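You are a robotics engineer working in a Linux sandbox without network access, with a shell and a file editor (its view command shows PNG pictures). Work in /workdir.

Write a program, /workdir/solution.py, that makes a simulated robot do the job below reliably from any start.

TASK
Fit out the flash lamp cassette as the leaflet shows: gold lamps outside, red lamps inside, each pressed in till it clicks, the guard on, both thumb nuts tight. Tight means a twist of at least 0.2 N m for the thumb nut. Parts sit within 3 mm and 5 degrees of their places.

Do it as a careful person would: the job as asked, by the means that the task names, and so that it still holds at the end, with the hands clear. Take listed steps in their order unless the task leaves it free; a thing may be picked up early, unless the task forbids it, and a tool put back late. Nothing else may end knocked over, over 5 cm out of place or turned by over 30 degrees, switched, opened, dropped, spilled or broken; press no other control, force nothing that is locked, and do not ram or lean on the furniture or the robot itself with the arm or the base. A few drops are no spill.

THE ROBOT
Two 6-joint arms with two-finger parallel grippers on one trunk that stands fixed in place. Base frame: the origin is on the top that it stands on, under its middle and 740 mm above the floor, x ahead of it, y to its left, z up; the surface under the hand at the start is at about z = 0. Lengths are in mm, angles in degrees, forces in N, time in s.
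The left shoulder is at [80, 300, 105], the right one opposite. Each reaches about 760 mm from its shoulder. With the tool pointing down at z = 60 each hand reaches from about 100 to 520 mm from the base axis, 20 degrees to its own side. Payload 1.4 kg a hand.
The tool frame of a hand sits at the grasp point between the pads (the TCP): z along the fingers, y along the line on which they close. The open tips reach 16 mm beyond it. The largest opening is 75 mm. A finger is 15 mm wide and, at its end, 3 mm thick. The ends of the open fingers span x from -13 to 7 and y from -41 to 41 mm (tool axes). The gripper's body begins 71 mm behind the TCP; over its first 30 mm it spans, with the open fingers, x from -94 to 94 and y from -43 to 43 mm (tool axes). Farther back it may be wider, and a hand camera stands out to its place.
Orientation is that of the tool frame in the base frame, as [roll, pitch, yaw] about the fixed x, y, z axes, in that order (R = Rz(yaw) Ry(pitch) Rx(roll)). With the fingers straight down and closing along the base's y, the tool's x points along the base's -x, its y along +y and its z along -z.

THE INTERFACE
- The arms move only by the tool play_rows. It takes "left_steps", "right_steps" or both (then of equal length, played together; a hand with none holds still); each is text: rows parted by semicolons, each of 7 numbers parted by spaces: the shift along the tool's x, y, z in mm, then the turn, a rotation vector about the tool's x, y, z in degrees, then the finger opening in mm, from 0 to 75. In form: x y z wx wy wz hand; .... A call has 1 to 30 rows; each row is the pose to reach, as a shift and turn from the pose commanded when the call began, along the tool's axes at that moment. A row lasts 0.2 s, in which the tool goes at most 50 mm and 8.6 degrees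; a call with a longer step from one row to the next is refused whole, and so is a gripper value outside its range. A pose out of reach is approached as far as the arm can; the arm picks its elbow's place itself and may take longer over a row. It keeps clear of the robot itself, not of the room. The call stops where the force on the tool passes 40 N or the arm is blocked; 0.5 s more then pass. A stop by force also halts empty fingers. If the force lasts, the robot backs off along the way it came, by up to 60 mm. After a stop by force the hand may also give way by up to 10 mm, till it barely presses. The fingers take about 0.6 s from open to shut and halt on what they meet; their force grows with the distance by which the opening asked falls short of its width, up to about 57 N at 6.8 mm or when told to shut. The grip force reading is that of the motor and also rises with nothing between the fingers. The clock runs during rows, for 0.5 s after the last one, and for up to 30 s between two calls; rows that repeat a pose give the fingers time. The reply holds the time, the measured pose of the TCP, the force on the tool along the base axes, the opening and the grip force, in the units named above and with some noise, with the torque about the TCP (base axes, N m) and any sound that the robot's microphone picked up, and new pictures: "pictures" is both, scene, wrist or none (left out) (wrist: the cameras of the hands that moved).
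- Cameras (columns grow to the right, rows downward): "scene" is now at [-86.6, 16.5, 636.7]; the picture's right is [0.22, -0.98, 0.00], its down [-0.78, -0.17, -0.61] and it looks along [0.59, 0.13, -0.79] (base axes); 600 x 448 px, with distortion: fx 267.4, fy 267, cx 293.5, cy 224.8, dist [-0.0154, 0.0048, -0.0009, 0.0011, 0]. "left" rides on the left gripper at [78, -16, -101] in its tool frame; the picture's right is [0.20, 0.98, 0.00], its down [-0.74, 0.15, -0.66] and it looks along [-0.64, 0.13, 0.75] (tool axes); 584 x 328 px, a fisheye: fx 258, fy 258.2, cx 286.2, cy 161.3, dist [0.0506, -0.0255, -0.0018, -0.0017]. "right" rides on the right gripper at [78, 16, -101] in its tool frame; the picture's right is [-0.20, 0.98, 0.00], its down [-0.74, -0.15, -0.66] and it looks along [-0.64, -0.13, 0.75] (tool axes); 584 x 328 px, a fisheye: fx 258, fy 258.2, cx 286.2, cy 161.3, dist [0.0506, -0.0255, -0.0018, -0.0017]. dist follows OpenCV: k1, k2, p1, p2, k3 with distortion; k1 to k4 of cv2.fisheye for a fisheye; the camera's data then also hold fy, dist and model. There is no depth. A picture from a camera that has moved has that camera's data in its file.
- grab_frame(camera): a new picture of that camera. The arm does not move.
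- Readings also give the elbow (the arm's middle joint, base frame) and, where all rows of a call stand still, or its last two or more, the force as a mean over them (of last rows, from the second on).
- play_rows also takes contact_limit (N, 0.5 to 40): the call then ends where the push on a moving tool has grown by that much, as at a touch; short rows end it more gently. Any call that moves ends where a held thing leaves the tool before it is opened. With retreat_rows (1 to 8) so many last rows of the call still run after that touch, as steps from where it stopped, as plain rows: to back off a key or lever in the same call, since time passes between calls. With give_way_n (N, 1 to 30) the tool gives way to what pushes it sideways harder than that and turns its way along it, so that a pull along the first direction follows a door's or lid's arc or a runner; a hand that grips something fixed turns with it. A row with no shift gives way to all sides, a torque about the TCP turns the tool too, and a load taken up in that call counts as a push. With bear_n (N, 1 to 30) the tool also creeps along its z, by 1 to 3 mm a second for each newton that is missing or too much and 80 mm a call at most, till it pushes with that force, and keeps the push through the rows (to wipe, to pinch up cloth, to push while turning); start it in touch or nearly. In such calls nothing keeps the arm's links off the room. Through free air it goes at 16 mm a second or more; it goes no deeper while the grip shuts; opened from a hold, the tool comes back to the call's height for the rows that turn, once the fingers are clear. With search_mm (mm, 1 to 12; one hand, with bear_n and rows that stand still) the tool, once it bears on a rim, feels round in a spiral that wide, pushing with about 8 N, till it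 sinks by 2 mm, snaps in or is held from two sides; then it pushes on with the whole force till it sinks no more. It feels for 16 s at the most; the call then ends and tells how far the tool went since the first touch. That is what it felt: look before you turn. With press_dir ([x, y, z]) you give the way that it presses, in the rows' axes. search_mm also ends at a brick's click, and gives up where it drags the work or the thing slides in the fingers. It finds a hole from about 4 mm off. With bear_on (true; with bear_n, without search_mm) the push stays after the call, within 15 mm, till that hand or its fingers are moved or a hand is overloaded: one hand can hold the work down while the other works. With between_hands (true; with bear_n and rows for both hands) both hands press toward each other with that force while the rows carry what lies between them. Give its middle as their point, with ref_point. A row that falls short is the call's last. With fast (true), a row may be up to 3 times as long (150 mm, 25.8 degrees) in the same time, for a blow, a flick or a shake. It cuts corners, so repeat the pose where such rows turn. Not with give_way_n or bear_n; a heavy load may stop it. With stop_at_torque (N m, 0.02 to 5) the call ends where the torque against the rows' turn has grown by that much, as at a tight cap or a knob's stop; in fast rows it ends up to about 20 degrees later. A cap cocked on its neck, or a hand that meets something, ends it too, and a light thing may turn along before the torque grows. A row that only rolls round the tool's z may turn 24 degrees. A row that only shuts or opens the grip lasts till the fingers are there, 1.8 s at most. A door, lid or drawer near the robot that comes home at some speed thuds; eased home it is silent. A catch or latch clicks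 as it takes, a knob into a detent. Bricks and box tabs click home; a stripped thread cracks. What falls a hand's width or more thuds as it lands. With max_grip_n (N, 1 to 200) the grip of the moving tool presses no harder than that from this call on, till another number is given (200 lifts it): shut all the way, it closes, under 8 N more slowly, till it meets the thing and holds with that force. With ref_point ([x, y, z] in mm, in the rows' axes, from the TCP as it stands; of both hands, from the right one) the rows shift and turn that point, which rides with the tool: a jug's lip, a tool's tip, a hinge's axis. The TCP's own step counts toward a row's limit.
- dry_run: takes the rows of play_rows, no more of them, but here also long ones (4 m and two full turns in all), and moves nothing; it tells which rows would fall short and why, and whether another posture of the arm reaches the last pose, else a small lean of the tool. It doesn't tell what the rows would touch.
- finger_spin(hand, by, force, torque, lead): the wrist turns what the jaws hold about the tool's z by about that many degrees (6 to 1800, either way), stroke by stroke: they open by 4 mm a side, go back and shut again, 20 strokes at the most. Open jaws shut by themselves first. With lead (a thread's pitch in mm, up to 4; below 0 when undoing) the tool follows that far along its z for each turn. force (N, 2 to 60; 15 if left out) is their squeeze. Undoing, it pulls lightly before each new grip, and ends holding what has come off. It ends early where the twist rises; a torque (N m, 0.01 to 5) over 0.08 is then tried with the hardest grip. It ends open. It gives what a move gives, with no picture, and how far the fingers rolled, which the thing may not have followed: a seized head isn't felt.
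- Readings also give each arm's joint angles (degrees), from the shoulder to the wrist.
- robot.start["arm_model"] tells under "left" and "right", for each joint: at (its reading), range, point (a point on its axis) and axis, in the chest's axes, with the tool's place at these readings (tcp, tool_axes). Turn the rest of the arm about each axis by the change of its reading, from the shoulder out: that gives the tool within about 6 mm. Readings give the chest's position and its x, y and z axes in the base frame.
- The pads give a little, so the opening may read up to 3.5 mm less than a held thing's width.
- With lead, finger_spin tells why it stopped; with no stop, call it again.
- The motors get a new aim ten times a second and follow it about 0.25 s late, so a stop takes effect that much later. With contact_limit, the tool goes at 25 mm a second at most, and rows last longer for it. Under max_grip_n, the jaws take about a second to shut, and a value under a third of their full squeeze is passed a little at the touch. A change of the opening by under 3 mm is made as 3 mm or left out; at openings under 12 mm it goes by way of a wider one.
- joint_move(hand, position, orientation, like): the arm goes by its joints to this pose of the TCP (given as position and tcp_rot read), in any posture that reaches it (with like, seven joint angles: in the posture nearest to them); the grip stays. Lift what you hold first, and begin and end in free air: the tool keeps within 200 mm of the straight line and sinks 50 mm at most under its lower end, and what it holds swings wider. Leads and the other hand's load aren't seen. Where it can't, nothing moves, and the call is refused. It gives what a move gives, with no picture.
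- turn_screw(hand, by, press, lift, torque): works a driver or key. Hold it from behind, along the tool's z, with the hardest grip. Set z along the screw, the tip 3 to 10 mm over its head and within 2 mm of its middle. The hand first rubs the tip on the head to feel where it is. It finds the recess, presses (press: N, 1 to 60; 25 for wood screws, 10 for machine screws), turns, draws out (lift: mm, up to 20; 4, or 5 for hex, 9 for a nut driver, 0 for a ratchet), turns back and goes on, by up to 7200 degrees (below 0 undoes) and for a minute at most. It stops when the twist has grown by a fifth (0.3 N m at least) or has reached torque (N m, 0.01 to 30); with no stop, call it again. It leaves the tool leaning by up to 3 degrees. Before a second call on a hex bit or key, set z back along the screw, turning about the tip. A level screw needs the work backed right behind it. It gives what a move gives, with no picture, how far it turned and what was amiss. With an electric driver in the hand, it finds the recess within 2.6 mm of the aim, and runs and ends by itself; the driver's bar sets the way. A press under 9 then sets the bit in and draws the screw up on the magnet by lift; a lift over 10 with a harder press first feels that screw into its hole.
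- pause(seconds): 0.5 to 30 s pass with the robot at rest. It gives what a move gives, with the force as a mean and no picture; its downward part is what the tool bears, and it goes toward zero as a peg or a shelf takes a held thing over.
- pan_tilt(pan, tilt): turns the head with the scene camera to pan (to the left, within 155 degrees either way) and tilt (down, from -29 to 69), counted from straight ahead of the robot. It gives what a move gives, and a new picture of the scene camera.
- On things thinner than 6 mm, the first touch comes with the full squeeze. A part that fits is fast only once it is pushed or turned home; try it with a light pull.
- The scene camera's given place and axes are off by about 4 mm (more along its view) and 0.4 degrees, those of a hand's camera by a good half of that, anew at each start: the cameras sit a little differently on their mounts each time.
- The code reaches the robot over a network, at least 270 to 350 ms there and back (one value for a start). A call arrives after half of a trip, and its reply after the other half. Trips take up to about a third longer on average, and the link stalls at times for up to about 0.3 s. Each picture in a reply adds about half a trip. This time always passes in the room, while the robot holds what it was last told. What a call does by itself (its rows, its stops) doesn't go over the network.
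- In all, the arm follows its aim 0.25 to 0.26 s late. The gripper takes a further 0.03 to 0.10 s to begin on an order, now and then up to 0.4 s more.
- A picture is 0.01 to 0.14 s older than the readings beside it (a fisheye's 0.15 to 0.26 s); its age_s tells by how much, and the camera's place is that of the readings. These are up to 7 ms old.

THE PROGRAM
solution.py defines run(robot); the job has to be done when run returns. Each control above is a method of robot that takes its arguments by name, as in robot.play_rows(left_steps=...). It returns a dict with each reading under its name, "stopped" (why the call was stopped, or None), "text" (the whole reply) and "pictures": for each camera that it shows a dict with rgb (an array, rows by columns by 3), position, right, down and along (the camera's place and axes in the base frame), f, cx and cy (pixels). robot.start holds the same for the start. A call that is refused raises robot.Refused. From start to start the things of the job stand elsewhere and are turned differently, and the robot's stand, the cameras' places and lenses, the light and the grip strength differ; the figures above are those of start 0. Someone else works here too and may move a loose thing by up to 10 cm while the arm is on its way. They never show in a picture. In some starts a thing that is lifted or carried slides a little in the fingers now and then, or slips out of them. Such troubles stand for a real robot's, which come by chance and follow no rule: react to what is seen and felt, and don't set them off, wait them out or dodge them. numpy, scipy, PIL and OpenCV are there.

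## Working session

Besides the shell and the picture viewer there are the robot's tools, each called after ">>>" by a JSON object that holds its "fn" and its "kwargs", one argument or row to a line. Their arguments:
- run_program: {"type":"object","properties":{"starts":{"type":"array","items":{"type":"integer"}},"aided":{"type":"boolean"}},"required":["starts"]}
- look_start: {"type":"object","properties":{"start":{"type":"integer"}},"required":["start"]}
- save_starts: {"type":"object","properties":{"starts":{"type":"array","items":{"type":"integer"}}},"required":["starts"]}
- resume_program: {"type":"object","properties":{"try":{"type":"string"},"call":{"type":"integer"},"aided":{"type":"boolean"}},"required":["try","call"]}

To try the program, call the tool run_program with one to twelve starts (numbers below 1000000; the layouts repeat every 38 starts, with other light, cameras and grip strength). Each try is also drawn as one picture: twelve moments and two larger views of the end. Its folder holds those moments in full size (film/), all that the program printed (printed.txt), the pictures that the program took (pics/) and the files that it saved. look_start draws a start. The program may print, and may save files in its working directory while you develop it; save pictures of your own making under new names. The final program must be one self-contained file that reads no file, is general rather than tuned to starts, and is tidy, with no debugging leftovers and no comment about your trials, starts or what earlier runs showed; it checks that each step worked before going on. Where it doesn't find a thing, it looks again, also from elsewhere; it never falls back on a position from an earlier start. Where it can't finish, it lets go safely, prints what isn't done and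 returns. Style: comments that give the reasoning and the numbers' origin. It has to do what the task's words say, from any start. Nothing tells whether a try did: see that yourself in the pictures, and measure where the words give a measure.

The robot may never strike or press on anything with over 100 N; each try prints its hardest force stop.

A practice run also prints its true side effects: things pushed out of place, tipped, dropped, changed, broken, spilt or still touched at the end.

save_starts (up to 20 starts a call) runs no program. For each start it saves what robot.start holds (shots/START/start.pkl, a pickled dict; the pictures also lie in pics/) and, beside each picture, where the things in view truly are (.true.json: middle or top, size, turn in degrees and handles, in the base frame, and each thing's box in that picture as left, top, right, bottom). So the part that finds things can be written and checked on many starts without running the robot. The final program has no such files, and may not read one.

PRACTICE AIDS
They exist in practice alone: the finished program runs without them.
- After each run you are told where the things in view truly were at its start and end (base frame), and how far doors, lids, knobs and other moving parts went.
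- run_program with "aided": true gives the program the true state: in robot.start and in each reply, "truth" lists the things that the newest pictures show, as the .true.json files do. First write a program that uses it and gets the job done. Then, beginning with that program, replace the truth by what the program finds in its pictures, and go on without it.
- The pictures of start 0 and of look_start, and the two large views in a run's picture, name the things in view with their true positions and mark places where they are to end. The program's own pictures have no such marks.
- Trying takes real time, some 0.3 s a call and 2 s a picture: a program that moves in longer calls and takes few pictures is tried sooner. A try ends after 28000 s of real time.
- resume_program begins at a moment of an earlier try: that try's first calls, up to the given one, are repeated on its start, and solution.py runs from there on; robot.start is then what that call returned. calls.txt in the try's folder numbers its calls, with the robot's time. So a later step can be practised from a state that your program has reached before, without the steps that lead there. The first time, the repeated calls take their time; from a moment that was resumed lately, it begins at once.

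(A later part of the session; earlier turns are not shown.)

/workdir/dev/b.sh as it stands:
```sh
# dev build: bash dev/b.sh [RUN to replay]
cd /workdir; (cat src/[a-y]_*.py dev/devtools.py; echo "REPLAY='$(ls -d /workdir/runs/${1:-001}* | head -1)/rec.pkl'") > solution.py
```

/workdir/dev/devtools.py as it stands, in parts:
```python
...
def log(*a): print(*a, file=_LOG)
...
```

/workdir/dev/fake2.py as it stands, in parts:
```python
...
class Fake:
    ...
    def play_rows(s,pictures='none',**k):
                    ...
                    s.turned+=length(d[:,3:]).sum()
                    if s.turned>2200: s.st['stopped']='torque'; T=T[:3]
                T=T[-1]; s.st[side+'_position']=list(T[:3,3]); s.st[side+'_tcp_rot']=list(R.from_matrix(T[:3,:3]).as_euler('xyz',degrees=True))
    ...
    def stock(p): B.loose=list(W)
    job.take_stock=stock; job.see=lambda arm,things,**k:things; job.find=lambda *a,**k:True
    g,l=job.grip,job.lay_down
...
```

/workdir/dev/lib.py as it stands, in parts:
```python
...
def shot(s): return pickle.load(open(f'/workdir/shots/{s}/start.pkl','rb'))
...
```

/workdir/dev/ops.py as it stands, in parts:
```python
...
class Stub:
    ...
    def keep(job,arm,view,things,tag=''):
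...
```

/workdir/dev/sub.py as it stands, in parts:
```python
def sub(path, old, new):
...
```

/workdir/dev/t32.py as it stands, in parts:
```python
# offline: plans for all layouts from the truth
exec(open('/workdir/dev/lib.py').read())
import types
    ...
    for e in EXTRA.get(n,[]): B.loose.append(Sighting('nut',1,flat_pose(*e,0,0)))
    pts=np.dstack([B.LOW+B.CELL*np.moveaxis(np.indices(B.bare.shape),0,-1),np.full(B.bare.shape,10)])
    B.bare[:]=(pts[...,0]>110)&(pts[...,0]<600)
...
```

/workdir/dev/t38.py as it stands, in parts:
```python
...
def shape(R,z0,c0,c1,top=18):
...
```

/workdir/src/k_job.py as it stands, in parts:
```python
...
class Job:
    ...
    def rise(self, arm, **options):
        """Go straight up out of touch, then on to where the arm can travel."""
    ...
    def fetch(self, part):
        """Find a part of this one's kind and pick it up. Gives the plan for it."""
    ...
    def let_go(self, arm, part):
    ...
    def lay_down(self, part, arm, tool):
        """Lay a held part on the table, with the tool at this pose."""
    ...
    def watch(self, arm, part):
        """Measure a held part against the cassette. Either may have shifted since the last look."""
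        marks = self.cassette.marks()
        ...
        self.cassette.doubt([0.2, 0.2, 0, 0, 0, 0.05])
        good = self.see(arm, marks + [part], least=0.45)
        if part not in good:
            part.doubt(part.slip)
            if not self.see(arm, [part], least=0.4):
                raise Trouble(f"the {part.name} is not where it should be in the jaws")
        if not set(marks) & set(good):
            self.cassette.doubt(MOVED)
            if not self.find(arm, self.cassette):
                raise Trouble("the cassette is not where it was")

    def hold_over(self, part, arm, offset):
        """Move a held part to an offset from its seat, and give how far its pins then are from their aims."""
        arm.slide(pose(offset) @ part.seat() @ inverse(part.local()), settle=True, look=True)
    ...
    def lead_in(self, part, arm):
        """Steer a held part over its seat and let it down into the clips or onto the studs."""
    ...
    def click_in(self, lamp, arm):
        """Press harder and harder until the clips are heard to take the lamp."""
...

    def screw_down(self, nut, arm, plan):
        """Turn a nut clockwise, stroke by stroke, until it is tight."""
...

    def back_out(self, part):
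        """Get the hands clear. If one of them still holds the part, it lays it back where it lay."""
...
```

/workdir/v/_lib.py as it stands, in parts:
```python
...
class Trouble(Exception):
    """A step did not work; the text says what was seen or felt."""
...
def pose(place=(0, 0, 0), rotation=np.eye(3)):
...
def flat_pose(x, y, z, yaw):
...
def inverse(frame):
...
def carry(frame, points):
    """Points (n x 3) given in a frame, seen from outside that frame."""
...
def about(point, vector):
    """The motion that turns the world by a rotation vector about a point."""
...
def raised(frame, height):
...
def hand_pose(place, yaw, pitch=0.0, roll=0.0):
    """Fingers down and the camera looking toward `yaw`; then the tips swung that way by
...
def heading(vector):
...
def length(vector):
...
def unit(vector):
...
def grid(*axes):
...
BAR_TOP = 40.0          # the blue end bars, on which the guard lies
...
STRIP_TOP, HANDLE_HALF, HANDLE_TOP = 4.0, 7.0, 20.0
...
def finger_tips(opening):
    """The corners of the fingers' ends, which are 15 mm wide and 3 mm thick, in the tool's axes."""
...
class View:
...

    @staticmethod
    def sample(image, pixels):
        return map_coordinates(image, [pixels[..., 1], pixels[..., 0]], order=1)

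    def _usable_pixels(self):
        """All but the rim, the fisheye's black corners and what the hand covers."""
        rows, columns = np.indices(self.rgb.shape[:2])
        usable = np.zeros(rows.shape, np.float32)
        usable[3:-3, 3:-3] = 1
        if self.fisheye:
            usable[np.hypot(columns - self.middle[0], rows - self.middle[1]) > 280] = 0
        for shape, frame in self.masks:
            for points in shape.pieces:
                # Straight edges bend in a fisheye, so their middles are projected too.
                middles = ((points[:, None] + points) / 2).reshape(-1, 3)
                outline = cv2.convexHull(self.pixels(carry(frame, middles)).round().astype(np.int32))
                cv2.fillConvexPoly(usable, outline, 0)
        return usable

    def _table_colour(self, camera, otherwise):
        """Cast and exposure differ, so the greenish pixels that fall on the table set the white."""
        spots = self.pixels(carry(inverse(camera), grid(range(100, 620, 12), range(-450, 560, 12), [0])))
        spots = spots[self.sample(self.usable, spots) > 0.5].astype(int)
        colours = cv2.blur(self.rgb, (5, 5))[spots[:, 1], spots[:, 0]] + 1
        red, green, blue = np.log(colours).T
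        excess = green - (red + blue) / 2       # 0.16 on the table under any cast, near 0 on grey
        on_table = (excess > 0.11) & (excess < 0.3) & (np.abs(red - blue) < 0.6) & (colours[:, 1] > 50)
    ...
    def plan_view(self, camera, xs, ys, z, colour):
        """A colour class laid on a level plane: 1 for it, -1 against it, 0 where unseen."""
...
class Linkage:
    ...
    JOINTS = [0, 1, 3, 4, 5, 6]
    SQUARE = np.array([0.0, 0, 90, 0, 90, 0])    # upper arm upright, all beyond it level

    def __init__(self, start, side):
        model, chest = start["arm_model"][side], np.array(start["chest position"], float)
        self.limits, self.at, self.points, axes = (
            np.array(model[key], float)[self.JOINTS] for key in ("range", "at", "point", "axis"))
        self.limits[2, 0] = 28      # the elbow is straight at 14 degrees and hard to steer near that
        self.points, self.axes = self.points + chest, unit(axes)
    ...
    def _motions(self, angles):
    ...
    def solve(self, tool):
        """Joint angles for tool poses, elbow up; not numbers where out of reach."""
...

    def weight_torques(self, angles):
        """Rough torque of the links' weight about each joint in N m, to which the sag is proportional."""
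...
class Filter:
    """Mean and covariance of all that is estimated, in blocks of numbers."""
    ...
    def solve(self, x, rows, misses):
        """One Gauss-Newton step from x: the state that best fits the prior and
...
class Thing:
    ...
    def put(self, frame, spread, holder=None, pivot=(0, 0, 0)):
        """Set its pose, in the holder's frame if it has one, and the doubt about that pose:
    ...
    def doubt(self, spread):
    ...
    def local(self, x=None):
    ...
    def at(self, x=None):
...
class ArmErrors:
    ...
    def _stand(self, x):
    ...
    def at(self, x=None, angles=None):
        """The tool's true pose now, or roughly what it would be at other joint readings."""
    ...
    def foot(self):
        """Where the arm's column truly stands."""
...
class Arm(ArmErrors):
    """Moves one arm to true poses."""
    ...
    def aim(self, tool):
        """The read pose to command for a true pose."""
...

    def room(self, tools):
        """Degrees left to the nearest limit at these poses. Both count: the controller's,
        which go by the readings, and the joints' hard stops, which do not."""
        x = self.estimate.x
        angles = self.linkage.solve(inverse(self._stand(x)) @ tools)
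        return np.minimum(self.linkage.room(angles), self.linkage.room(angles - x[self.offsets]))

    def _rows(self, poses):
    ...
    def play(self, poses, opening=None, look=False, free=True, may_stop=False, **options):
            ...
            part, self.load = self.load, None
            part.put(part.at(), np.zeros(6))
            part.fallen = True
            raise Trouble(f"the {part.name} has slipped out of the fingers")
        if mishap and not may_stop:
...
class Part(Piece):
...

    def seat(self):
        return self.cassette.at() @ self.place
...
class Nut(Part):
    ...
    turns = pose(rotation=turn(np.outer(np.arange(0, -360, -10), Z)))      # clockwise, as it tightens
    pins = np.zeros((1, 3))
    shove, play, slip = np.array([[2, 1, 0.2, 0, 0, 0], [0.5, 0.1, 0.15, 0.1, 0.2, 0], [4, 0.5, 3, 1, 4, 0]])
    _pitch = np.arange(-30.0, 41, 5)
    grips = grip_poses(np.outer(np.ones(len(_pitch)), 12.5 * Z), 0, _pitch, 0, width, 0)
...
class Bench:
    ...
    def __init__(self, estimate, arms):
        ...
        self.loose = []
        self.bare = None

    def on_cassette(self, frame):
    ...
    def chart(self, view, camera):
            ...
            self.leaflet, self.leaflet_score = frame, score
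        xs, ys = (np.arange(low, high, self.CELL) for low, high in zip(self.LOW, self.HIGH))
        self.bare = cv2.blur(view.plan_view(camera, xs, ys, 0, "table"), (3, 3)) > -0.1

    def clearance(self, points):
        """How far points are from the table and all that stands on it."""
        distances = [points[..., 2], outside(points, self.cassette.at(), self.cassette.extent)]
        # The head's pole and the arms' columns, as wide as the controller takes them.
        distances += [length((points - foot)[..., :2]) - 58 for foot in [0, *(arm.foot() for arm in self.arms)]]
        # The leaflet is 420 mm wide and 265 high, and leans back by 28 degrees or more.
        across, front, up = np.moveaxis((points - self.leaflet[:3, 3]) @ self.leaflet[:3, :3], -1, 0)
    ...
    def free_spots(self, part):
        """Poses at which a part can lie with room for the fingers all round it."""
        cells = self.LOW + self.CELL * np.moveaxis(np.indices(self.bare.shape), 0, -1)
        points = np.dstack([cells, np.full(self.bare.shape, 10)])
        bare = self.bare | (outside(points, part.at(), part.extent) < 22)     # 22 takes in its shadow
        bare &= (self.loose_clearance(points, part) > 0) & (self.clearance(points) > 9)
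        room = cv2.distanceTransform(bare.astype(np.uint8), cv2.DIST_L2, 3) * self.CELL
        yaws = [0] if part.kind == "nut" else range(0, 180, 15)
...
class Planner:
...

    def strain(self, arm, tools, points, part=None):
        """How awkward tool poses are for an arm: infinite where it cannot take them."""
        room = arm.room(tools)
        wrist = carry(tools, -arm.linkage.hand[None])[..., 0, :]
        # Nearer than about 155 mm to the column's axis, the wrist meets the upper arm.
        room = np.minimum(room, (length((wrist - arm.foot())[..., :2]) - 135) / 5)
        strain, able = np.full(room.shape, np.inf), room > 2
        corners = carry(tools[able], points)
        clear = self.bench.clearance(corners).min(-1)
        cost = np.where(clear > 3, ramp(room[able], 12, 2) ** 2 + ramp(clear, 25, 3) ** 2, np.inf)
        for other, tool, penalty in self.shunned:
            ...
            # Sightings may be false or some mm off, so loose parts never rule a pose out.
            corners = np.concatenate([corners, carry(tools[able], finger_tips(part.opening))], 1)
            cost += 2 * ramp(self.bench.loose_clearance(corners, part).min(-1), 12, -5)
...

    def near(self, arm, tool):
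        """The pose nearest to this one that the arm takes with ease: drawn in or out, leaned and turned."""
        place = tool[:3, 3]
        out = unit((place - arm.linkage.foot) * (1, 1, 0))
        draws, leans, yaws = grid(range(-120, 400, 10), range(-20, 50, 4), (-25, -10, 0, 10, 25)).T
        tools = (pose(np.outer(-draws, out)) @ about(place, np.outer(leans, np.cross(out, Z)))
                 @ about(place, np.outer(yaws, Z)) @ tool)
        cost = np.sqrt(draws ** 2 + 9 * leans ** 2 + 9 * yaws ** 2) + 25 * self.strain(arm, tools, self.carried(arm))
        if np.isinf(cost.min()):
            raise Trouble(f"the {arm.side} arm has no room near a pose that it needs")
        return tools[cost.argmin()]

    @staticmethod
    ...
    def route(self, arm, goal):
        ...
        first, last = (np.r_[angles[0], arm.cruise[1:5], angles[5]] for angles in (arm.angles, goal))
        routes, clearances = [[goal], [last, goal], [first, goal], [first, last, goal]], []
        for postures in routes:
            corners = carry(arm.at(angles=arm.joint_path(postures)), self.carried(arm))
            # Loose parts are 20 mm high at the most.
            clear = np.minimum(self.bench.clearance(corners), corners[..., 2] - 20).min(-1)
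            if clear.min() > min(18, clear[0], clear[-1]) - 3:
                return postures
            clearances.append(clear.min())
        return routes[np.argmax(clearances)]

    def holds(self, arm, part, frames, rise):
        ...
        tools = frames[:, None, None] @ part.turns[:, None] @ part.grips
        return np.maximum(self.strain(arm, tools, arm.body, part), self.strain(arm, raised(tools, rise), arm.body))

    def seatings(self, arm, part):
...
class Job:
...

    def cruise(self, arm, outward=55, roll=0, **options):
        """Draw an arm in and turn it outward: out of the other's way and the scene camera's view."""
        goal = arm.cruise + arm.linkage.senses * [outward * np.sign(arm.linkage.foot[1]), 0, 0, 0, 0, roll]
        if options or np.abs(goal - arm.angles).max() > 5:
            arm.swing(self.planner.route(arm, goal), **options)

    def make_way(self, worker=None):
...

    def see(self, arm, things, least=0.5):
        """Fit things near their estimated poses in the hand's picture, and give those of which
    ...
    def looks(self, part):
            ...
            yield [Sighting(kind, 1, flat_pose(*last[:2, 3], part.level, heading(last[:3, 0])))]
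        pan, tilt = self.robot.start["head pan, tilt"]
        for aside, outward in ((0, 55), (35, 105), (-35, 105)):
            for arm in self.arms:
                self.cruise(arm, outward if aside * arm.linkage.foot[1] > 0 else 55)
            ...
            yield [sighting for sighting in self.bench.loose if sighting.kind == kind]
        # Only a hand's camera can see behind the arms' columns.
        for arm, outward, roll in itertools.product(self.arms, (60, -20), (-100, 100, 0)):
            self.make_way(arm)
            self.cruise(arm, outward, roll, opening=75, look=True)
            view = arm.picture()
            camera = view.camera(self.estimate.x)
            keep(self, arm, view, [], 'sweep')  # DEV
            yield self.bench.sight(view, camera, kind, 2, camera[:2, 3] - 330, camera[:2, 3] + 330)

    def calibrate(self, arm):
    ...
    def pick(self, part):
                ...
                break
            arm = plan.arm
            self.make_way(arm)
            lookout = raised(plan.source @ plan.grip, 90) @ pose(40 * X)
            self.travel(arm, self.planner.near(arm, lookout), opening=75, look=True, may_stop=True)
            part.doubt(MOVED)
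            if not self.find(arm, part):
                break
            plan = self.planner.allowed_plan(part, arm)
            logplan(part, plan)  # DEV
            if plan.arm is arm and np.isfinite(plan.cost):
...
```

```bash
cd /workdir && cat dev/sub.py && cat > /tmp/e1.py <<'E'
import sys; sys.path.insert(0,'/workdir/dev')
from sub import sub
sub('d_', '''    SQUARE = np.array([0.0, 0, 90, 0, 90, 0])    # upper arm upright, all beyond it level
''', '''    SQUARE = np.array([0.0, 0, 90, 0, 90, 0])    # upper arm upright, all beyond it level
    # The controller keeps these balls (tool's x, y, z and radius; on a finger, y counts from its inner
    # face) off the arm's own foot and upper arm. The sizes are fitted to dry_run's answers, to 5 mm.
    HAND_BALLS = np.array([(88, -21, -119, 10), (62, -18, -105, 12), (-55, 0, -71, 52), (-46, 0, -167, 30)])
    FINGER_BALLS = np.array([(-5, 0, -11, 12), (-5, 16, -63, 13)])
    FOOT_BOX, UPPER_RADIUS = (40, 104, 68), 50
''')
sub('d_', '''    def weight_torques(''', '''    def own_room(self, angles, opening):
        """Millimetres left between the hand and the arm's own foot and upper arm."""
        finger = self.FINGER_BALLS + (0, opening / 2, 0, 0)
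        balls = np.concatenate([self.HAND_BALLS * (1, np.sign(self.foot[1]), 1, 1), finger, finger * (1, -1, 1, 1)])
        motions = self._motions(angles)
        centres = carry(motions[-1] @ self.tool, balls[:, :3])
        to_foot = length(np.maximum(np.abs(centres - self.foot) - self.FOOT_BOX, 0))
        upright = carry(inverse(motions[2]), centres) - self.points[1]
        to_upper = length(upright - np.clip(upright, 0, Z * self.upper[1])) - self.UPPER_RADIUS
        return (np.minimum(to_foot, to_upper) - balls[:, 3]).min(-1)

    def weight_torques(''')
sub('g_', '''    def room(self, tools):
        """Degrees left to the nearest limit at these poses. Both count: the controller's,
        which go by the readings, and the joints' hard stops, which do not."""
        x = self.estimate.x
        angles = self.linkage.solve(inverse(self._stand(x)) @ tools)
        return np.minimum(self.linkage.room(angles), self.linkage.room(angles - x[self.offsets]))
''', '''    def postures(self, tools):
        """The true and, roughly, the read joint angles at these poses. Both count where room is
        short: the controller's limits go by the readings, while stops and bodies do not."""
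        x = self.estimate.x
        angles = self.linkage.solve(inverse(self._stand(x)) @ tools)
        return np.array([angles, angles - x[self.offsets]])

    def room(self, tools):
        return self.linkage.room(self.postures(tools)).min(0)

    def own_room(self, tools, opening):
        true, read = self.linkage.own_room(self.postures(tools), opening)
        return np.minimum(true + 10, read)      # the true bodies are that much leaner than the balls
''')
sub('i_', '''        # The head's pole and the arms' columns, as wide as the controller takes them.
        distances += [length((points - foot)[..., :2]) - 58 for foot in [0, *(arm.foot() for arm in self.arms)]]
''', '''        # The head's pole and the arms' columns.
        distances += [length((points - foot)[..., :2]) - 48 for foot in [0, *(arm.foot() for arm in self.arms)]]
''')
sub('j_', '''    def strain(self, arm, tools, points, part=None):
        """How awkward tool poses are for an arm: infinite where it cannot take them."""
        room = arm.room(tools)
        wrist = carry(tools, -arm.linkage.hand[None])[..., 0, :]
        # Nearer than about 155 mm to the column's axis, the wrist meets the upper arm.
        room = np.minimum(room, (length((wrist - arm.foot())[..., :2]) - 135) / 5)
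        strain, able = np.full(room.shape, np.inf), room > 2
        corners = carry(tools[able], points)
        clear = self.bench.clearance(corners).min(-1)
        cost''', '''    def strain(self, arm, tools, points, opening, part=None):
        """How awkward tool poses are for an arm: infinite where it cannot take them."""
        room = arm.room(tools)
        strain, able = np.full(room.shape, np.inf), room > 2
        if not able.any():
            return strain
        corners = carry(tools[able], points)
        # A few mm too near to its own body is left for the controller to judge.
        clear = np.minimum(self.bench.clearance(corners).min(-1), arm.own_room(tools[able], opening) + 7)
        cost''')
sub('j_', "finger_tips(part.opening))], 1)", "finger_tips(opening))], 1)")
sub('j_', '''    def near(self, arm, tool):
        """The pose nearest to this one that the arm takes with ease: drawn in or out, leaned and turned."""
        place = tool[:3, 3]
        out = unit((place - arm.linkage.foot) * (1, 1, 0))
        draws, leans, yaws = grid(range(-120, 400, 10), range(-20, 50, 4), (-25, -10, 0, 10, 25)).T
        tools = (pose(np.outer(-draws, out)) @ about(place, np.outer(leans, np.cross(out, Z)))
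                 @ about(place, np.outer(yaws, Z)) @ tool)
        cost = np.sqrt(draws ** 2 + 9 * leans ** 2 + 9 * yaws ** 2) + 25 * self.strain(arm, tools, self.carried(arm))
        if np.isinf(cost.min()):
            raise Trouble(f"the {arm.side} arm has no room near a pose that it needs")
        return tools[cost.argmin()]
''', '''    @staticmethod
    def varied(arm, tool, draws, leans, yaws):
        """A pose turned and leaned outward about its TCP, and drawn in toward the arm's column."""
        place = tool[:3, 3]
        out = unit((place - arm.linkage.foot) * (1, 1, 0))
        return (pose(np.outer(-draws, out)) @ about(place, np.outer(leans, np.cross(out, Z)))
                @ about(place, np.outer(yaws, Z)) @ tool)

    def near(self, arm, tool):
        """The pose nearest to this one that the arm takes with ease."""
        changes = grid(range(-120, 400, 10), range(-20, 50, 4), (-25, -10, 0, 10, 25))
        tools = self.varied(arm, tool, *changes.T)
        cost = length(changes * (1, 3, 3)) + 25 * self.strain(arm, tools, self.carried(arm), arm.width)
        if np.isinf(cost.min()):
            raise Trouble(f"the {arm.side} arm has no room near a pose that it needs")
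        return tools[cost.argmin()]

    def lookout(self, arm, tool, back):
        """A pose, as like this one as may be, from which the open hand's camera has the place of
        its TCP in full view: `back` beyond the fingers and up to 40 mm ahead. None if there is none."""
        leans, yaws, ahead = grid(range(-40, 50, 10), range(-120, 121, 15), (0, 40)).T
        tools = self.varied(arm, tool, 0 * leans, leans, yaws) @ pose(np.outer(ahead, X) - back * Z)
        cost = ((leans / 30) ** 2 + (yaws / 60) ** 2 - ahead / 200
                + 2 * self.strain(arm, tools, np.concatenate([arm.body, finger_tips(75)]), 75))
        return tools[cost.argmin()] if np.isfinite(cost.min()) else None
''')
sub('j_', '''        routes, clearances = [[goal], [last, goal], [first, goal], [first, last, goal]], []
        for postures in routes:
            corners = carry(arm.at(angles=arm.joint_path(postures)), self.carried(arm))
            # Loose parts are 20 mm high at the most.
            clear = np.minimum(self.bench.clearance(corners), corners[..., 2] - 20).min(-1)
            if clear.min() > min(18, clear[0], clear[-1]) - 3:
                return postures
            clearances.append(clear.min())
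        return routes[np.argmax(clearances)]
''', '''        routes, lacks = [[goal], [last, goal], [first, goal], [first, last, goal]], []
        for postures in routes:
            path = arm.joint_path(postures)
            corners = carry(arm.at(angles=path), self.carried(arm))
            clear = np.array([self.bench.clearance(corners).min(-1), arm.linkage.own_room(path, arm.width),
                              corners[..., 2].min(-1) - 20])        # loose parts are 20 mm high at the most
            # The way may be as tight as its ends are, but no tighter.
            lacks.append((clear[:, [0, -1]].min(1).clip(max=18) - clear.min(1)).max())
            if lacks[-1] < 2:
                break
        return routes[np.argmin(lacks)]
''')
sub('j_', '''        return np.maximum(self.strain(arm, tools, arm.body, part), self.strain(arm, raised(tools, rise), arm.body))
''', '''        return np.maximum(self.strain(arm, tools, arm.body, part.opening, part),
                          self.strain(arm, raised(tools, rise), arm.body, part.opening))
''')
sub('k_', '''            lookout = raised(plan.source @ plan.grip, 90) @ pose(40 * X)
            self.travel(arm, self.planner.near(arm, lookout), opening=75, look=True, may_stop=True)
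            part.doubt(MOVED)
            if not self.find(arm, part):
                break
''', '''            part.doubt(MOVED)
            if not (self.look_at(arm, plan.source @ plan.grip, 90) and self.find(arm, part)):
                break
            arm.stay(opening=part.opening)      # the controller judges poses by the fingers as they are
''')
sub('k_', '''            arm = plan.arm
            self.make_way(arm)
            part.doubt''', '''            arm = plan.arm
            part.doubt''')
sub('k_', '''    def see(self, arm''', '''    def look_at(self, arm, tool, back):
        """Take a picture of where the TCP would be at a pose, and tell whether the arm could."""
        lookout = self.planner.lookout(arm, tool, back)
        if lookout is not None:
            self.make_way(arm)
            self.travel(arm, lookout, opening=75, look=True, may_stop=True)
        return lookout is not None

    def see(self, arm''')
sub('k_', '''        # Only a hand's camera can see behind the arms' columns.
        for arm, outward, roll in itertools.product(self.arms, (60, -20), (-100, 100, 0)):
            self.make_way(arm)
            self.cruise(arm, outward, roll, opening=75, look=True)
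            view = arm.picture()
            camera = view.camera(self.estimate.x)
            keep(self, arm, view, [], 'sweep')  # DEV
            yield self.bench.sight(view, camera, kind, 2, camera[:2, 3] - 330, camera[:2, 3] + 330)
''', '''        # Only a hand's camera can see behind the cassette and the arms' columns.
        for spot in self.bench.unseen_spots():
            arm = min(self.arms, key=lambda arm: length(spot - arm.linkage.foot))
            if self.look_at(arm, hand_pose(spot, heading(spot - arm.linkage.foot), 10), 140):
                view = arm.picture()
                log('spot', spot)  # DEV
                keep(self, arm, view, [], 'sweep')  # DEV
                yield self.bench.sight(view, view.camera(self.estimate.x), kind, 2, spot[:2] - 200, spot[:2] + 200)
''')
sub('k_', '''    def cruise(self, arm, outward=55, roll=0, **options):
        """Draw an arm in and turn it outward: out of the other's way and the scene camera's view."""
        goal = arm.cruise + arm.linkage.senses * [outward * np.sign(arm.linkage.foot[1]), 0, 0, 0, 0, roll]
        if options or np.abs(goal - arm.angles).max() > 5:
            arm.swing(self.planner.route(arm, goal), **options)
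''', '''    def cruise(self, arm, outward=55):
        """Draw an arm in and turn it outward: out of the other's way and the scene camera's view."""
        goal = arm.cruise + arm.linkage.senses * [outward * np.sign(arm.linkage.foot[1]), 0, 0, 0, 0, 0]
        if np.abs(goal - arm.angles).max() > 5:
            arm.swing(self.planner.route(arm, goal))
''')
sub('i_', '''        xs, ys = (np.arange(low, high, self.CELL) for low, high in zip(self.LOW, self.HIGH))
        self.bare = cv2.blur(view.plan_view(camera, xs, ys, 0, "table"), (3, 3)) > -0.1
''', '''        table = cv2.blur(view.plan_view(camera, self.cells[:, 0, 0], self.cells[0, :, 1], 0, "table"), (3, 3))
        self.bare = table > -0.1        # what is out of the picture passes as bare
        self.seen |= table > 0.3

    def unseen_spots(self):
        """Spots about 11 cm apart over the table, those first round which the least has been seen bare."""
        unseen = ~self.seen & (self.clearance(self.cells) > 9)
        shares = cv2.blur(unseen.astype(np.float32), (23, 23))[26:-11:22, 11::22].ravel()
        spots = self.cells[26:-11:22, 11::22].reshape(-1, 3)
        return spots[np.argsort(-shares)[:np.count_nonzero(shares > 0.03)]]     # a nut covers 0.05
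''')
sub('i_', '''        self.bare = None
''', '''        xs, ys = (np.arange(low, high, self.CELL) for low, high in zip(self.LOW, self.HIGH))
        self.cells = grid(xs, ys, [10]).reshape(len(xs), len(ys), 3)
        self.bare, self.seen = np.zeros((2, len(xs), len(ys)), bool)
''')
sub('i_', '''        cells = self.LOW + self.CELL * np.moveaxis(np.indices(self.bare.shape), 0, -1)
        points = np.dstack([cells, np.full(self.bare.shape, 10)])
        bare = self.bare | (outside(points, part.at(), part.extent) < 22)     # 22 takes in its shadow
        bare &= (self.loose_clearance(points, part) > 0) & (self.clearance(points) > 9)
''', '''        bare = self.bare | (outside(self.cells, part.at(), part.extent) < 22)     # 22 takes in its shadow
        bare &= (self.loose_clearance(self.cells, part) > 0) & (self.clearance(self.cells) > 9)
''')
sub('k_', '''        pan, tilt = self.robot.start["head pan, tilt"]
''', '''        pan, tilt = self.robot.start["head pan, tilt"]
        self.bench.seen[:] = False
''')
E
python3 /tmp/e1.py && python3 dev/t32.py 0 3 7 9 10 12 13 16 18 20 21 22 27 28 31 35 37
```

```text
def sub(path, old, new):
    path='/workdir/src/'+path if '/' not in path else path
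    import glob; path=glob.glob(path+'*')[0] if not path.endswith('.py') else path
    s=open(path).read(); assert s.count(old)==1,(path,old,s.count(old)); open(path,'w').write(s.replace(old,new))
0 reL0.5(10) reL0.6(20) reR2.3(30,-18 b54) goL0.5(10) goL0.7(20,6) guL0.5(6) nuL0.6(-5 s190) nuL1.2(0 s190) 0s
3 reR0.5(10) reR0.5(10) reR0.6(20) goR0.5(10) goR0.9(25,-6) guL0.8(22) nuL0.6(5 s190) nuR2.6(30 s170) 1s
7 reL0.5(10) reL0.7(15,6) reL0.7(20,6) goL0.5(15) go>R2.3(15) goL0.5(10) guL0.5(6) nuL0.5(0 s190) nu>L3.2(-10) nuL0.9(10 s190) 2s
9 reL0.5(10) reL0.5(10) reR0.8(25) goL0.5(10) goL0.5(10) guL0.5(6) nuL0.5(0 s190) nuL0.5(0 s190) 0s
10 reL0.5(10) reR0.5(10) reR0.9(25,-6) goR0.5(10) goR0.5(15) guL0.5(6) nuL0.5(0 s190) nu>L2.4(-5) nuR0.5(0 s190) 1s
12 reL0.5(10) reR0.5(15) reR0.5(10) goR0.6(20) goR0.5(10) guL0.5(6) nuR0.6(5 s190) nuL0.6(0 s190) 0s
13 reR0.5(10) reR0.5(10) reR0.7(10,-6) goL0.5(10) goR0.5(10) guL0.5(10) nuL3.7(30 s80) nuL0.5(0 s190) 1s
16 reL0.5(10) reL0.7(20,6) reL2.0(25,12) goL0.5(10) goL0.7(20,6) guL0.5(6) nuL0.5(0 s190) nu>L2.8(-20) nuL0.6(5 s190) 1s
18 reL0.5(10) reL0.7(20,6) reL2.2(30,18) goL0.5(10) go>R2.3(10) goL0.5(10) guL1.1(-10) nuL0.5(0 s190) nuL1.4(15 s170) 1s
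20 reL0.5(10) reL0.5(10) reL2.4(30,18 b54) goL0.5(10) goL0.6(20) guL0.5(6) nuL0.5(0 s190) nu>L3.5(-5) nuL1.4(15 s140) 1s
21 reL0.5(10) reR0.6(20) reR0.8(25) goR0.6(20) goL1.1(15,-12) guL0.5(6) nuL0.6(5 s190) nuL1.0(5 s190) 0s
22 reR0.5(10) reR0.5(10) reR0.5(10) goL0.5(10) goR0.6(20) guL0.5(6) nuL0.8(10 s190) nuL0.5(0 s190) 0s
27 reR0.9(25,6) reR0.6(20) re>R2.7(25,-12) reL0.5(10) goL0.5(10) goL1.4(20,12) guL0.5(6) nuL0.5(0 s190) nu>L3.8(-10) nuL1.9(20 s130) 2s
28 reL0.7(20,6) reR0.6(20) re>R2.5(25,6) reL0.5(10) goL0.5(10) goR2.1(30,-18) guL0.5(6) nuL0.5(0 s190) nuL2.7(15 s100) 2s
31 reR0.5(15) reR0.5(15) reR0.6(20) goL0.5(10) goL0.5(10) guL0.5(6) nuL0.5(0 s190) nuL0.6(0 s190) 0s
35 reL0.5(10) reL0.5(15) reR0.5(10) goL0.5(10) goR0.6(10,-6) guL0.5(6) nuL0.5(0 s190) nuL1.1(-10 s190) 0s
37 reR0.5(10) reR0.5(10) reR0.7(20,-6) goR0.5(10) goR0.5(10) guL0.5(6) nuL0.5(0 s190) nuL1.1(0 s190) 0s
```

```bash
cd /workdir && cat > /tmp/e2.py <<'E'
import sys; sys.path.insert(0,'/workdir/dev')
from sub import sub
sub('k_', '''        good = self.see(arm, marks + [part], least=0.45)
        if part not in good:
            part.doubt(part.slip)
            if not self.see(arm, [part], least=0.4):
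                raise Trouble(f"the {part.name} is not where it should be in the jaws")
        if not set(marks) & set(good):
            self.cassette.doubt(MOVED)
            if not self.find(arm, self.cassette):
                raise Trouble("the cassette is not where it was")
''', '''        good = self.see(arm, marks + [part], least=0.45)
        if not set(marks) & set(good):
            self.cassette.doubt(MOVED)
            if not self.find(arm, self.cassette):
                raise Trouble("the cassette is not where it was")
        if part not in good:
            part.doubt(part.slip)
            if not self.see(arm, [part], least=0.4):
                if not arm.load:
                    part.lose()
                raise Trouble(f"the {part.name} is not where it should be")
''')
sub('k_', '''        """Measure a held part against the cassette.''', '''        """Measure a part at the fingers against the cassette.''')
sub('g_', '''            part.put(part.at(), np.zeros(6))
            part.fallen = True
''', '''            part.lose()
''')
sub('h_', '''    def seat(self):''', '''    def lose(self):
        """Take it to have fallen from where it was last."""
        self.put(self.at(), np.zeros(6))
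        self.fallen = True

    def seat(self):''')
s=open('/workdir/src/k_job.py').read()
a=s.index('    def screw_down('); b=s.index('    def back_out(')
s=s[:a]+'''    def screw_down(self, nut, plan):
        """Turn a nut on its stud clockwise, stroke by stroke, until it is tight."""
        def tool(angle):
            return about(nut.seat()[:3, 3], -Z * angle) @ nut.seat() @ grip

        def arc(start, end):
            return [arm.aim(tool(angle)) for angle in np.linspace(start, end, int(abs(end - start) / 20) + 2)[1:]]

        arm, loose_grip = plan.arm, raised(plan.grip, -1.5)     # the tips stay 4.5 mm over the guard
        grip = raised(inverse(nut.local()), -self.SINK) if arm.load else loose_grip     # a light push starts the thread
        frictions, twists, probes = [], [0], 0
        for _ in range(int(3600 / plan.sweep)):     # the thread has a little over six turns
            angle, tight = 0, False
            while angle < plan.sweep - 5 and not tight:
                if probes:
                    angle += 5
                    arm.play([arm.command] + [arm.aim(tool(angle))] * 3, opening=0, free=False)
                    twists.append(arm.twist() - np.median(frictions or 0.1))
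                    log('probe', angle, 'twist %.2f' % twists[-1])  # DEV
                    tight = min(twists[-2:]) > 0.3      # 0.2 is asked for, and a reading is good to 0.05
                    probes = 5 if twists[-1] > 0.1 else probes - 1
                elif arm.arrive([arm.command] + arc(angle, plan.sweep), opening=0, free=False,
                                fast=True, stop_at_torque=0.15, may_stop=True)["stopped"]:
                    angle, probes = (heading(tool(0)[:3, 1]) - heading(arm.at()[:3, 1]) + 20) % 360 - 20, 5
                else:
                    angle = plan.sweep
                    frictions.append(arm.twist())
                    log('friction %.2f' % frictions[-1])  # DEV
                if abs(arm.width - nut.width) > 2.5:
                    raise Trouble("the thumb nut is not between the fingers")
            arm.load, grip = None, loose_grip
            nut.put(nut.place, [0.3, 0.3, 4, 0, 0, 0], self.cassette)
            if tight:
                arm.stay(opening=nut.opening, look=True)
            else:
                arm.arrive([arm.command] + arc(angle, 0), opening=nut.opening, fast=True, settle=True, look=True)
            seen = nut in self.see(arm, self.cassette.marks() + [nut])
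            log('nut at %.1f' % nut.local()[2, 3], seen)  # DEV
            if tight and seen and nut.local()[2, 3] > nut.down + 3:
                raise Trouble("the thumb nut binds before it is down on the guard")
            if tight:
                return
        raise Trouble("the thumb nut turns without getting tight")

    def go_back_to(self, nut, plan):
        """Bring the open fingers down round a nut that is on its stud already."""
        self.travel(plan.arm, raised(nut.seat() @ plan.grip, Planner.HOVER), opening=nut.opening, settle=True, look=True)
        self.watch(plan.arm, nut)
        plan.arm.slide(nut.seat() @ plan.grip, settle=True)

    def seat(self, part, plan):
        arm, place = plan.arm, part.place
        self.dev_grip = plan.grip  # DEV
        arm.clicks = 0
        if arm.load:
            self.lead_in(part, arm)
        else:
            self.go_back_to(part, plan)
        if part.kind == "nut":
            self.screw_down(part, plan)
            place = raised(place, part.down - place[2, 3])
        elif part.kind == "guard":
            self.cassette.guard = part
        else:
            self.click_in(part, arm)
        part.put(place, [0.7, 0.7, 0.2, 0.1, 0.1, 0.3], self.cassette)
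        part.done = True
        self.let_go(arm, part)

    def fit(self, part):
        """Fit one part, by way of the table if no single grip will do. After a mishap, begin anew."""
        plan = None
        for _ in range(8):
            try:
                self.back_out(part)
                if part.done:
                    return
                if part.holder is not self.cassette:
                    plan = None
                    plan = self.fetch(part)
                    self.rise(plan.arm)
                if plan.home:
                    return self.seat(part, plan)
                self.lay_down(part, plan.arm, plan.target @ plan.grip)
            except (Trouble, self.robot.Refused) as trouble:
                print(f"Trying again: {trouble}.")
                log('TROUBLE', trouble)  # DEV
                if plan:
                    self.planner.shunned.append((plan.arm, plan.source @ plan.grip, 0.5))
                else:
                    self.planner.shunned.clear()
        raise Trouble(f"the {part.name} could not be fitted")

'''+s[b:]
open('/workdir/src/k_job.py','w').write(s)
sub('h_', '''    pins = np.zeros((1, 3))
''', '''    pins, down = np.zeros((1, 3)), BAR_TOP + STRIP_TOP      # down: its height when tight
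''')
E
python3 /tmp/e2.py; sed -i 's/pts=np.dstack(\[B.LOW+B.CELL\*np.moveaxis(np.indices(B.bare.shape),0,-1),np.full(B.bare.shape,10)\])/pts=B.cells/' dev/fake2.py; sed -i "s/if s.turned>2200: s.st\['stopped'\]='torque'; T=T\[:3\]/if s.turned>2200: s.st['stopped']='torque'; T=T[:3]; Nut.down=50/" dev/fake2.py; sed -i 's/^EXTRA=.*/EXTRA={10:[(139,329)],21:[(133,365)],28:[(135,345)]}/' dev/fake2.py dev/t32.py; (python3 dev/fake2.py 0 7 10 16 18 20 & python3 dev/fake2.py 21 27 28 37 12 13; wait)
```

```text
21 ok calls 226 time 679 pics 89 clear (-7, 289) room (4, 3.1) cpu 5
0 ok calls 226 time 667 pics 89 clear (-3, 530) room (5, 3.1) cpu 6
27 ok calls 250 time 735 pics 97 clear (-4, 134) room (3, 3.1) cpu 7
7 ok calls 240 time 699 pics 92 clear (0, 524) room (6, 3.1) cpu 7
10 ok calls 227 time 682 pics 89 clear (-14, 289) room (3, 490.5) cpu 5
Trying again: a pose is out of the left arm's reach.
28 ok calls 278 time 806 pics 106 clear (-21, 185) room (4, 3.1) cpu 9
37 ok calls 226 time 672 pics 89 clear (-7, 185) room (2, 3.1) cpu 5
12 ok calls 212 time 640 pics 86 clear (-8, 363) room (5, 21.5) cpu 3
13 ok calls 244 time 716 pics 102 clear (2, 234) room (6, 0.0) cpu 5
Trying again: no thumb nut was found within reach.
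Trying again: no thumb nut was found within reach.
Trying again: no thumb nut was found within reach.
Trying again: no thumb nut was found within reach.
Trying again: no thumb nut was found within reach.
Trying again: no thumb nut was found within reach.
Trying again: no thumb nut was found within reach.
Trying again: no thumb nut was found within reach.
16 the thumb nut could not be fitted calls 832 time 2325 pics 547 clear (-3, 286) room (2, 3.1) cpu 32
18 ok calls 228 time 668 pics 90 clear (-5, 315) room (5, 3.1) cpu 5
20 ok calls 240 time 705 pics 96 clear (5, 284) room (3, 3.1) cpu 4
```

```bash
cd /workdir && python3 dev/fake2.py 28 >/dev/null; grep -n -B8 -A3 'TROUBLE' v/log.txt | cut -c1-170; awk '/\[ 18[0-9]\./' v/log.txt | cut -c1-150; python3 dev/fake2.py 16 >/dev/null; grep -n -A12 'DONE thumb' v/log.txt | cut -c1-170 | head -40
```

```text
280-  [ 591.7] l 13 [443.2  -1.3  83.3] F [ 0.1 -0.5 -0.4] w 25.6 g 0 tw 0.05    
281-over [ 0.  0. 16.] [-0.   0.1 16. ] in hand [-0.1 -0.1  1.1  4.  -4.5 -0.2]
282-  [ 595.0] l 12 [443.2  -1.3  75.3] F [ 0.1 -0.5 -0.4] w 25.6 g 0 tw 0.05    
283-over [0. 0. 8.] [-0.   0.1  8. ] in hand [-0.1 -0.1  1.1  4.  -4.5 -0.2]
284-  [ 598.3] l 12 [443.2  -1.3  65.3] F [ 0.1 -0.5 -0.4] w 25.6 g 0 tw 0.05    
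285-  [ 600.0] l  4 [438.6   3.3  50.5] F [ 0.1 -0.5 -0.4] w 25.6 g 0 tw 0.05    
286-over [-0. -0. -2.] [ -2.1   7.1 -17. ] in hand [-0.1 -0.1  1.1  4.  -4.5 -0.2]
287-  [ 601.7] l  4 [443.2  -1.4  65.3] F [ 0.1 -0.5 -0.4] w 25.6 g 0 tw 0.05    
288:TROUBLE a pose is out of the left arm's reach
289-  [ 603.4] l  4 [443.2  -1.3  75.3] F [ 0.1 -0.5 -0.4] w 25.6 g 0 tw 0.05    
290-  [ 605.3] l  5 [443.1  -1.3 100.3] F [ 0.1 -0.5 -0.4] w 25.6 g 0 tw 0.05    
291-  [ 607.0] l  4 [443.1  -1.3 100.3] F [ 0.1 -0.5 -0.4] w 25.6 g 0 tw 0.05    
  [ 180.9] r  4 [460.6  71.4  11. ] F [-0.9 -0.8 -1.1] w 11.0 g 0 tw 0.05    
  [ 182.6] r  4 [470.6  80.7  33. ] F [-0.9 -0.8 -1.1] w 11.0 g 0 tw 0.04    
  [ 184.5] r  5 [447.   58.8 -14.8] F [-0.9 -0.8 -1.1] w 11.0 g 0 tw 0.05    
  [ 186.0] r  3 [438.4  50.8 -29.3] F [-0.9 -0.8 -1.1] w 11.0 g 0 tw 0.05   snap 
  [ 188.1] r  6 [470.5  80.8  33. ] F [-0.9 -0.8 -1.1] w 11.0 g 0 tw 0.04    
  [ 189.6] r  3 [470.5  80.8  33. ] F [-0.9 -0.8 -1.1] w 30.0 g 0 tw 0.04   snap 
```

```bash
cd /workdir && awk '/DONE guard/{f=1} f' v/log.txt | grep -v '^  \[' | grep -v 'probe\|friction\|nut at\|^over' | head -20 | cut -c1-170; grep -n 'DONE\|PLAN' v/log.txt | head -30
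```

```text
14:PLAN red left home cost 0.0 {'_pitch': 10.0, '_roll': 0.0, '_back': 42.0} [325. -91.] -> [386. 213.] 0.0
40:PLAN red left home cost 0.2 {'_pitch': 20.0, '_roll': 6.0, '_back': 42.0} [ 377. -177.] -> [348.8 205.1] 0.0
66:PLAN red left home cost 0.2 {'_pitch': 20.0, '_roll': 6.0, '_back': 42.0} [ 444. -114.] -> [423.2 220.9] 0.0
92:PLAN gold left home cost 0.0 {'_pitch': 10.0, '_roll': 0.0, '_back': 42.0} [109.   7.] -> [311.7 197.2] 0.0
118:PLAN gold left home cost 1.5 {'_pitch': 25.0, '_roll': 12.0, '_back': 42.0} [550. -75.] -> [460.3 228.8] 0.0
144:PLAN guard left home cost 0.0 {'_pitch': 10.0, '_back': 0.0} [434. 539.] -> [386. 213.] 0.0
166:PLAN nut left home cost 0.0 {'_pitch': 0.0} [224.  45.] -> [360.  335.3] 190.0
```

```bash
cd /workdir && sed -n 166,260p v/log.txt | grep -v 'friction\|nut at\|^over\|fast' | cut -c1-130 | tail -32
```

```text
probe 23.8964599023345 twist 0.45
  [ 481.8] l  4 [359.7 330.6  65.1] F [0.5 0.2 0.1] w 25.6 g 0 tw 0.50    
probe 28.8964599023345 twist 0.45
  [ 483.3] l  3 [359.7 330.6  65.1] F [0.5 0.2 0.1] w 44.0 g 0 tw 0.50   snap 
  [ 484.8] l  3 [359.7 330.6  65.1] F [0.5 0.2 0.1] w 44.0 g 0 tw 0.50   snap 
  [ 486.7] l  5 [360.  330.7  90.2] F [0.5 0.2 0.1] w 44.0 g 0 tw 0.50    
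  [ 488.4] l  4 [360.3 330.7  91.7] F [0.5 0.2 0.1] w 44.0 g 0 tw 0.50    
  [ 491.3] l 10 [223.1 583.8 150.3] F [0.5 0.2 0.1] w 44.0 g 0 tw 0.05    
  [ 494.2] l 10 [-56.1 609.7 142.5] F [0.5 0.2 0.1] w 44.0 g 0 tw 0.05    
  [ 497.1] l 10 [223.1 583.8 150.3] F [0.5 0.2 0.1] w 44.0 g 0 tw 0.05    
  [ 500.0] r 10 [ -17.2 -588.6  132.3] F [-0.6  0.2 -0.2] w 75.0 g 0 tw 0.05    
  [ 502.3] r  7 [ 116.6 -562.7  140.9] F [-0.6  0.2 -0.2] w 75.0 g 0 tw 0.05    
spot [ 130. -625.   10.]
  pic 000 sweep  | 
  [ 504.2] r  5 [ 122.5 -491.9  147.9] F [-0.6  0.2 -0.2] w 75.0 g 0 tw 0.05    
spot [ 130. -515.   10.]
  pic 001 sweep  | 
  [ 509.1] r 20 [  96.  -128.9  140.9] F [-0.6  0.2 -0.2] w 75.0 g 0 tw 0.05    
spot [130. -75.  10.]
  pic 002 sweep  | 
  [ 511.4] r  7 [ 108.7 -196.7  147.9] F [-0.6  0.2 -0.2] w 75.0 g 0 tw 0.05    
spot [ 130. -185.   10.]
  pic 003 sweep  | 
  [ 515.3] r 15 [ 231.5 -544.8  132.3] F [-0.6  0.2 -0.2] w 75.0 g 0 tw 0.05    
  [ 520.2] l 20 [113.8  96.3 141. ] F [0.5 0.2 0.1] w 75.0 g 0 tw 0.05    
spot [130.  35.  10.]
  pic 004 sweep  | 
  [ 522.7] l  8 [110.4 159.  147.9] F [0.5 0.2 0.1] w 75.0 g 0 tw 0.05    
spot [130. 145.  10.]
  pic 005 sweep  | 
  [ 527.6] l 20 [124.8 429.2 142.2] F [0.5 0.2 0.1] w 75.0 g 0 tw 0.05    
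spot [130. 475.  10.]
```

```bash
cd /workdir && cat > dev/t54.py <<'E'
# best own-room margin for nuts near the left column, under the arm errors that the runs found
exec(open('/workdir/dev/lib.py').read())
import types
E=[]
for f in sorted(glob.glob('/workdir/runs/02[23]*/log.txt')):
    l=[x for x in open(f) if x.startswith('offsets')][0]; v=np.array([float(x) for x in re.findall(r'-?\d+\.\d*',l)]); E.append(v)
E=np.array(E); print(E[:,:12].mean(0),E[:,:12].std(0))
s=shot(0); F=Filter(); arm=Arm(types.SimpleNamespace(start=s),'left',F)
p=np.arange(-40.,41,5); G=grip_poses(np.outer(np.ones(len(p)),12.5*Z),0,p,0,25.6,0)
for c in ((153,303),(139,329),(133,365),(145,260),(128,234),(156,275)):
    out=[]
    for e in E:
        F.x[arm.offsets]=e[:6]; F.x[arm.stand]=e[6:12]
        T=flat_pose(*c,0,0)@Nut.turns[:,None]@G; best=np.full(T.shape[:2],99.)
        for t in (T,raised(T,25)):
            r=arm.room(t); ok=r>2; o=np.full(r.shape,-99.); o[ok]=np.minimum(arm.own_room(t[ok],44),carry(t[ok],arm.body)[...,2].min(-1)); best=np.minimum(best,o)
        i,j=np.unravel_index(best.argmax(),best.shape); out.append('%d(%d,%d)'%(best.max(),(-10*i+180)%360-180,p[j]))
    print(c,' '.join(out))
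E
python3 dev/t54.py
```

```text
[ 0.01 -0.21  0.13  0.99  0.02  0.74 -0.24  0.1  -0.17  0.21 -0.52  0.  ] [0.68 0.41 0.41 2.07 1.34 1.51 3.98 0.77 0.44 0.16 0.27 0.  ]
(153, 303) 21(50,-35) 22(50,-35) 20(50,-30) 22(50,-35) 19(60,-35) 25(50,-30) 27(50,-30) 20(50,-35) 23(50,-30) 22(50,-30) 19(40,-35) 22(50,-35) 19(50,-35) 21(60,-35) 26(50,-30) 22(50,-35) 24(50,-30) 22(50,-35)
(139, 329) 11(60,-40) 11(60,-35) 10(60,-40) 11(50,-40) 8(60,-40) 14(60,-35) 17(60,-35) 10(60,-40) 12(60,-35) 14(60,-35) 11(60,-35) 13(60,-35) 6(60,-40) 10(60,-40) 15(60,-35) 13(60,-35) 15(60,-35) 11(60,-40)
(133, 365) 6(60,-35) 8(50,-40) 8(60,-40) 7(50,-40) 6(60,-40) 11(60,-35) 11(50,-40) 5(50,-40) 10(60,-40) 8(60,-35) 7(60,-40) 9(60,-40) 8(-30,-35) 10(60,-40) 11(50,-40) 8(60,-40) 10(50,-40) 8(-30,-30)
(145, 260) 20(30,-35) 22(20,-30) 22(30,-35) 23(20,-30) 22(30,-35) 24(20,-30) 25(20,-30) 20(20,-35) 22(30,-35) 22(20,-30) 19(20,-35) 22(20,-35) 18(30,-35) 22(30,-35) 27(20,-30) 22(20,-35) 26(20,-30) 22(30,-35)
(128, 234) 22(10,-35) 23(0,-30) 22(10,-30) 22(0,-30) 22(10,-35) 24(0,-30) 24(0,-30) 19(0,-35) 22(0,-30) 22(0,-35) 20(0,-35) 22(0,-35) 19(10,-35) 22(10,-35) 27(0,-30) 20(10,-35) 27(0,-30) 22(10,-35)
(156, 275) 23(30,-30) 27(30,-30) 24(40,-30) 27(30,-30) 23(40,-30) 27(30,-30) 29(30,-30) 24(30,-30) 25(30,-30) 26(30,-30) 22(30,-30) 26(30,-30) 22(40,-35) 25(40,-30) 30(30,-30) 26(30,-30) 29(30,-30) 25(40,-30)
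```

```bash
cd /workdir && python3 - <<'E'
import sys; sys.path.insert(0,'/workdir/dev')
from sub import sub
sub('h_', "_pitch = np.arange(-30.0, 41, 5)", "_pitch = np.arange(-40.0, 41, 5)")
sub('/workdir/dev/fake2.py', "job.take_stock=stock;", "job.estimate.learn=lambda *a:None; job.take_stock=stock;")
E
(python3 dev/fake2.py 7 10 16 18 20 & python3 dev/fake2.py 21 27 28 37 ; wait)
```

```text
21 ok calls 226 time 679 pics 89 clear (-11, 290) room (4, 3.1) cpu 5
7 ok calls 240 time 706 pics 92 clear (4, 246) room (4, 516.1) cpu 6
10 ok calls 228 time 682 pics 89 clear (-1, 288) room (4, 3.1) cpu 4
27 ok calls 251 time 737 pics 97 clear (-3, 134) room (3, 3.1) cpu 7
16 ok calls 227 time 681 pics 89 clear (5, 287) room (2, 3.1) cpu 5
28 ok calls 250 time 741 pics 97 clear (-16, 185) room (3, 529.5) cpu 7
18 ok calls 228 time 671 pics 90 clear (-2, 315) room (5, 3.1) cpu 5
37 ok calls 212 time 638 pics 86 clear (8, 496) room (2, 3.1) cpu 2
20 ok calls 234 time 693 pics 93 clear (-1, 284) room (3, 3.1) cpu 5
```

```bash
cd /workdir && bash dev/b.sh 022 && cp solution.py v/sol_026.py
```

```text
(no output)
```

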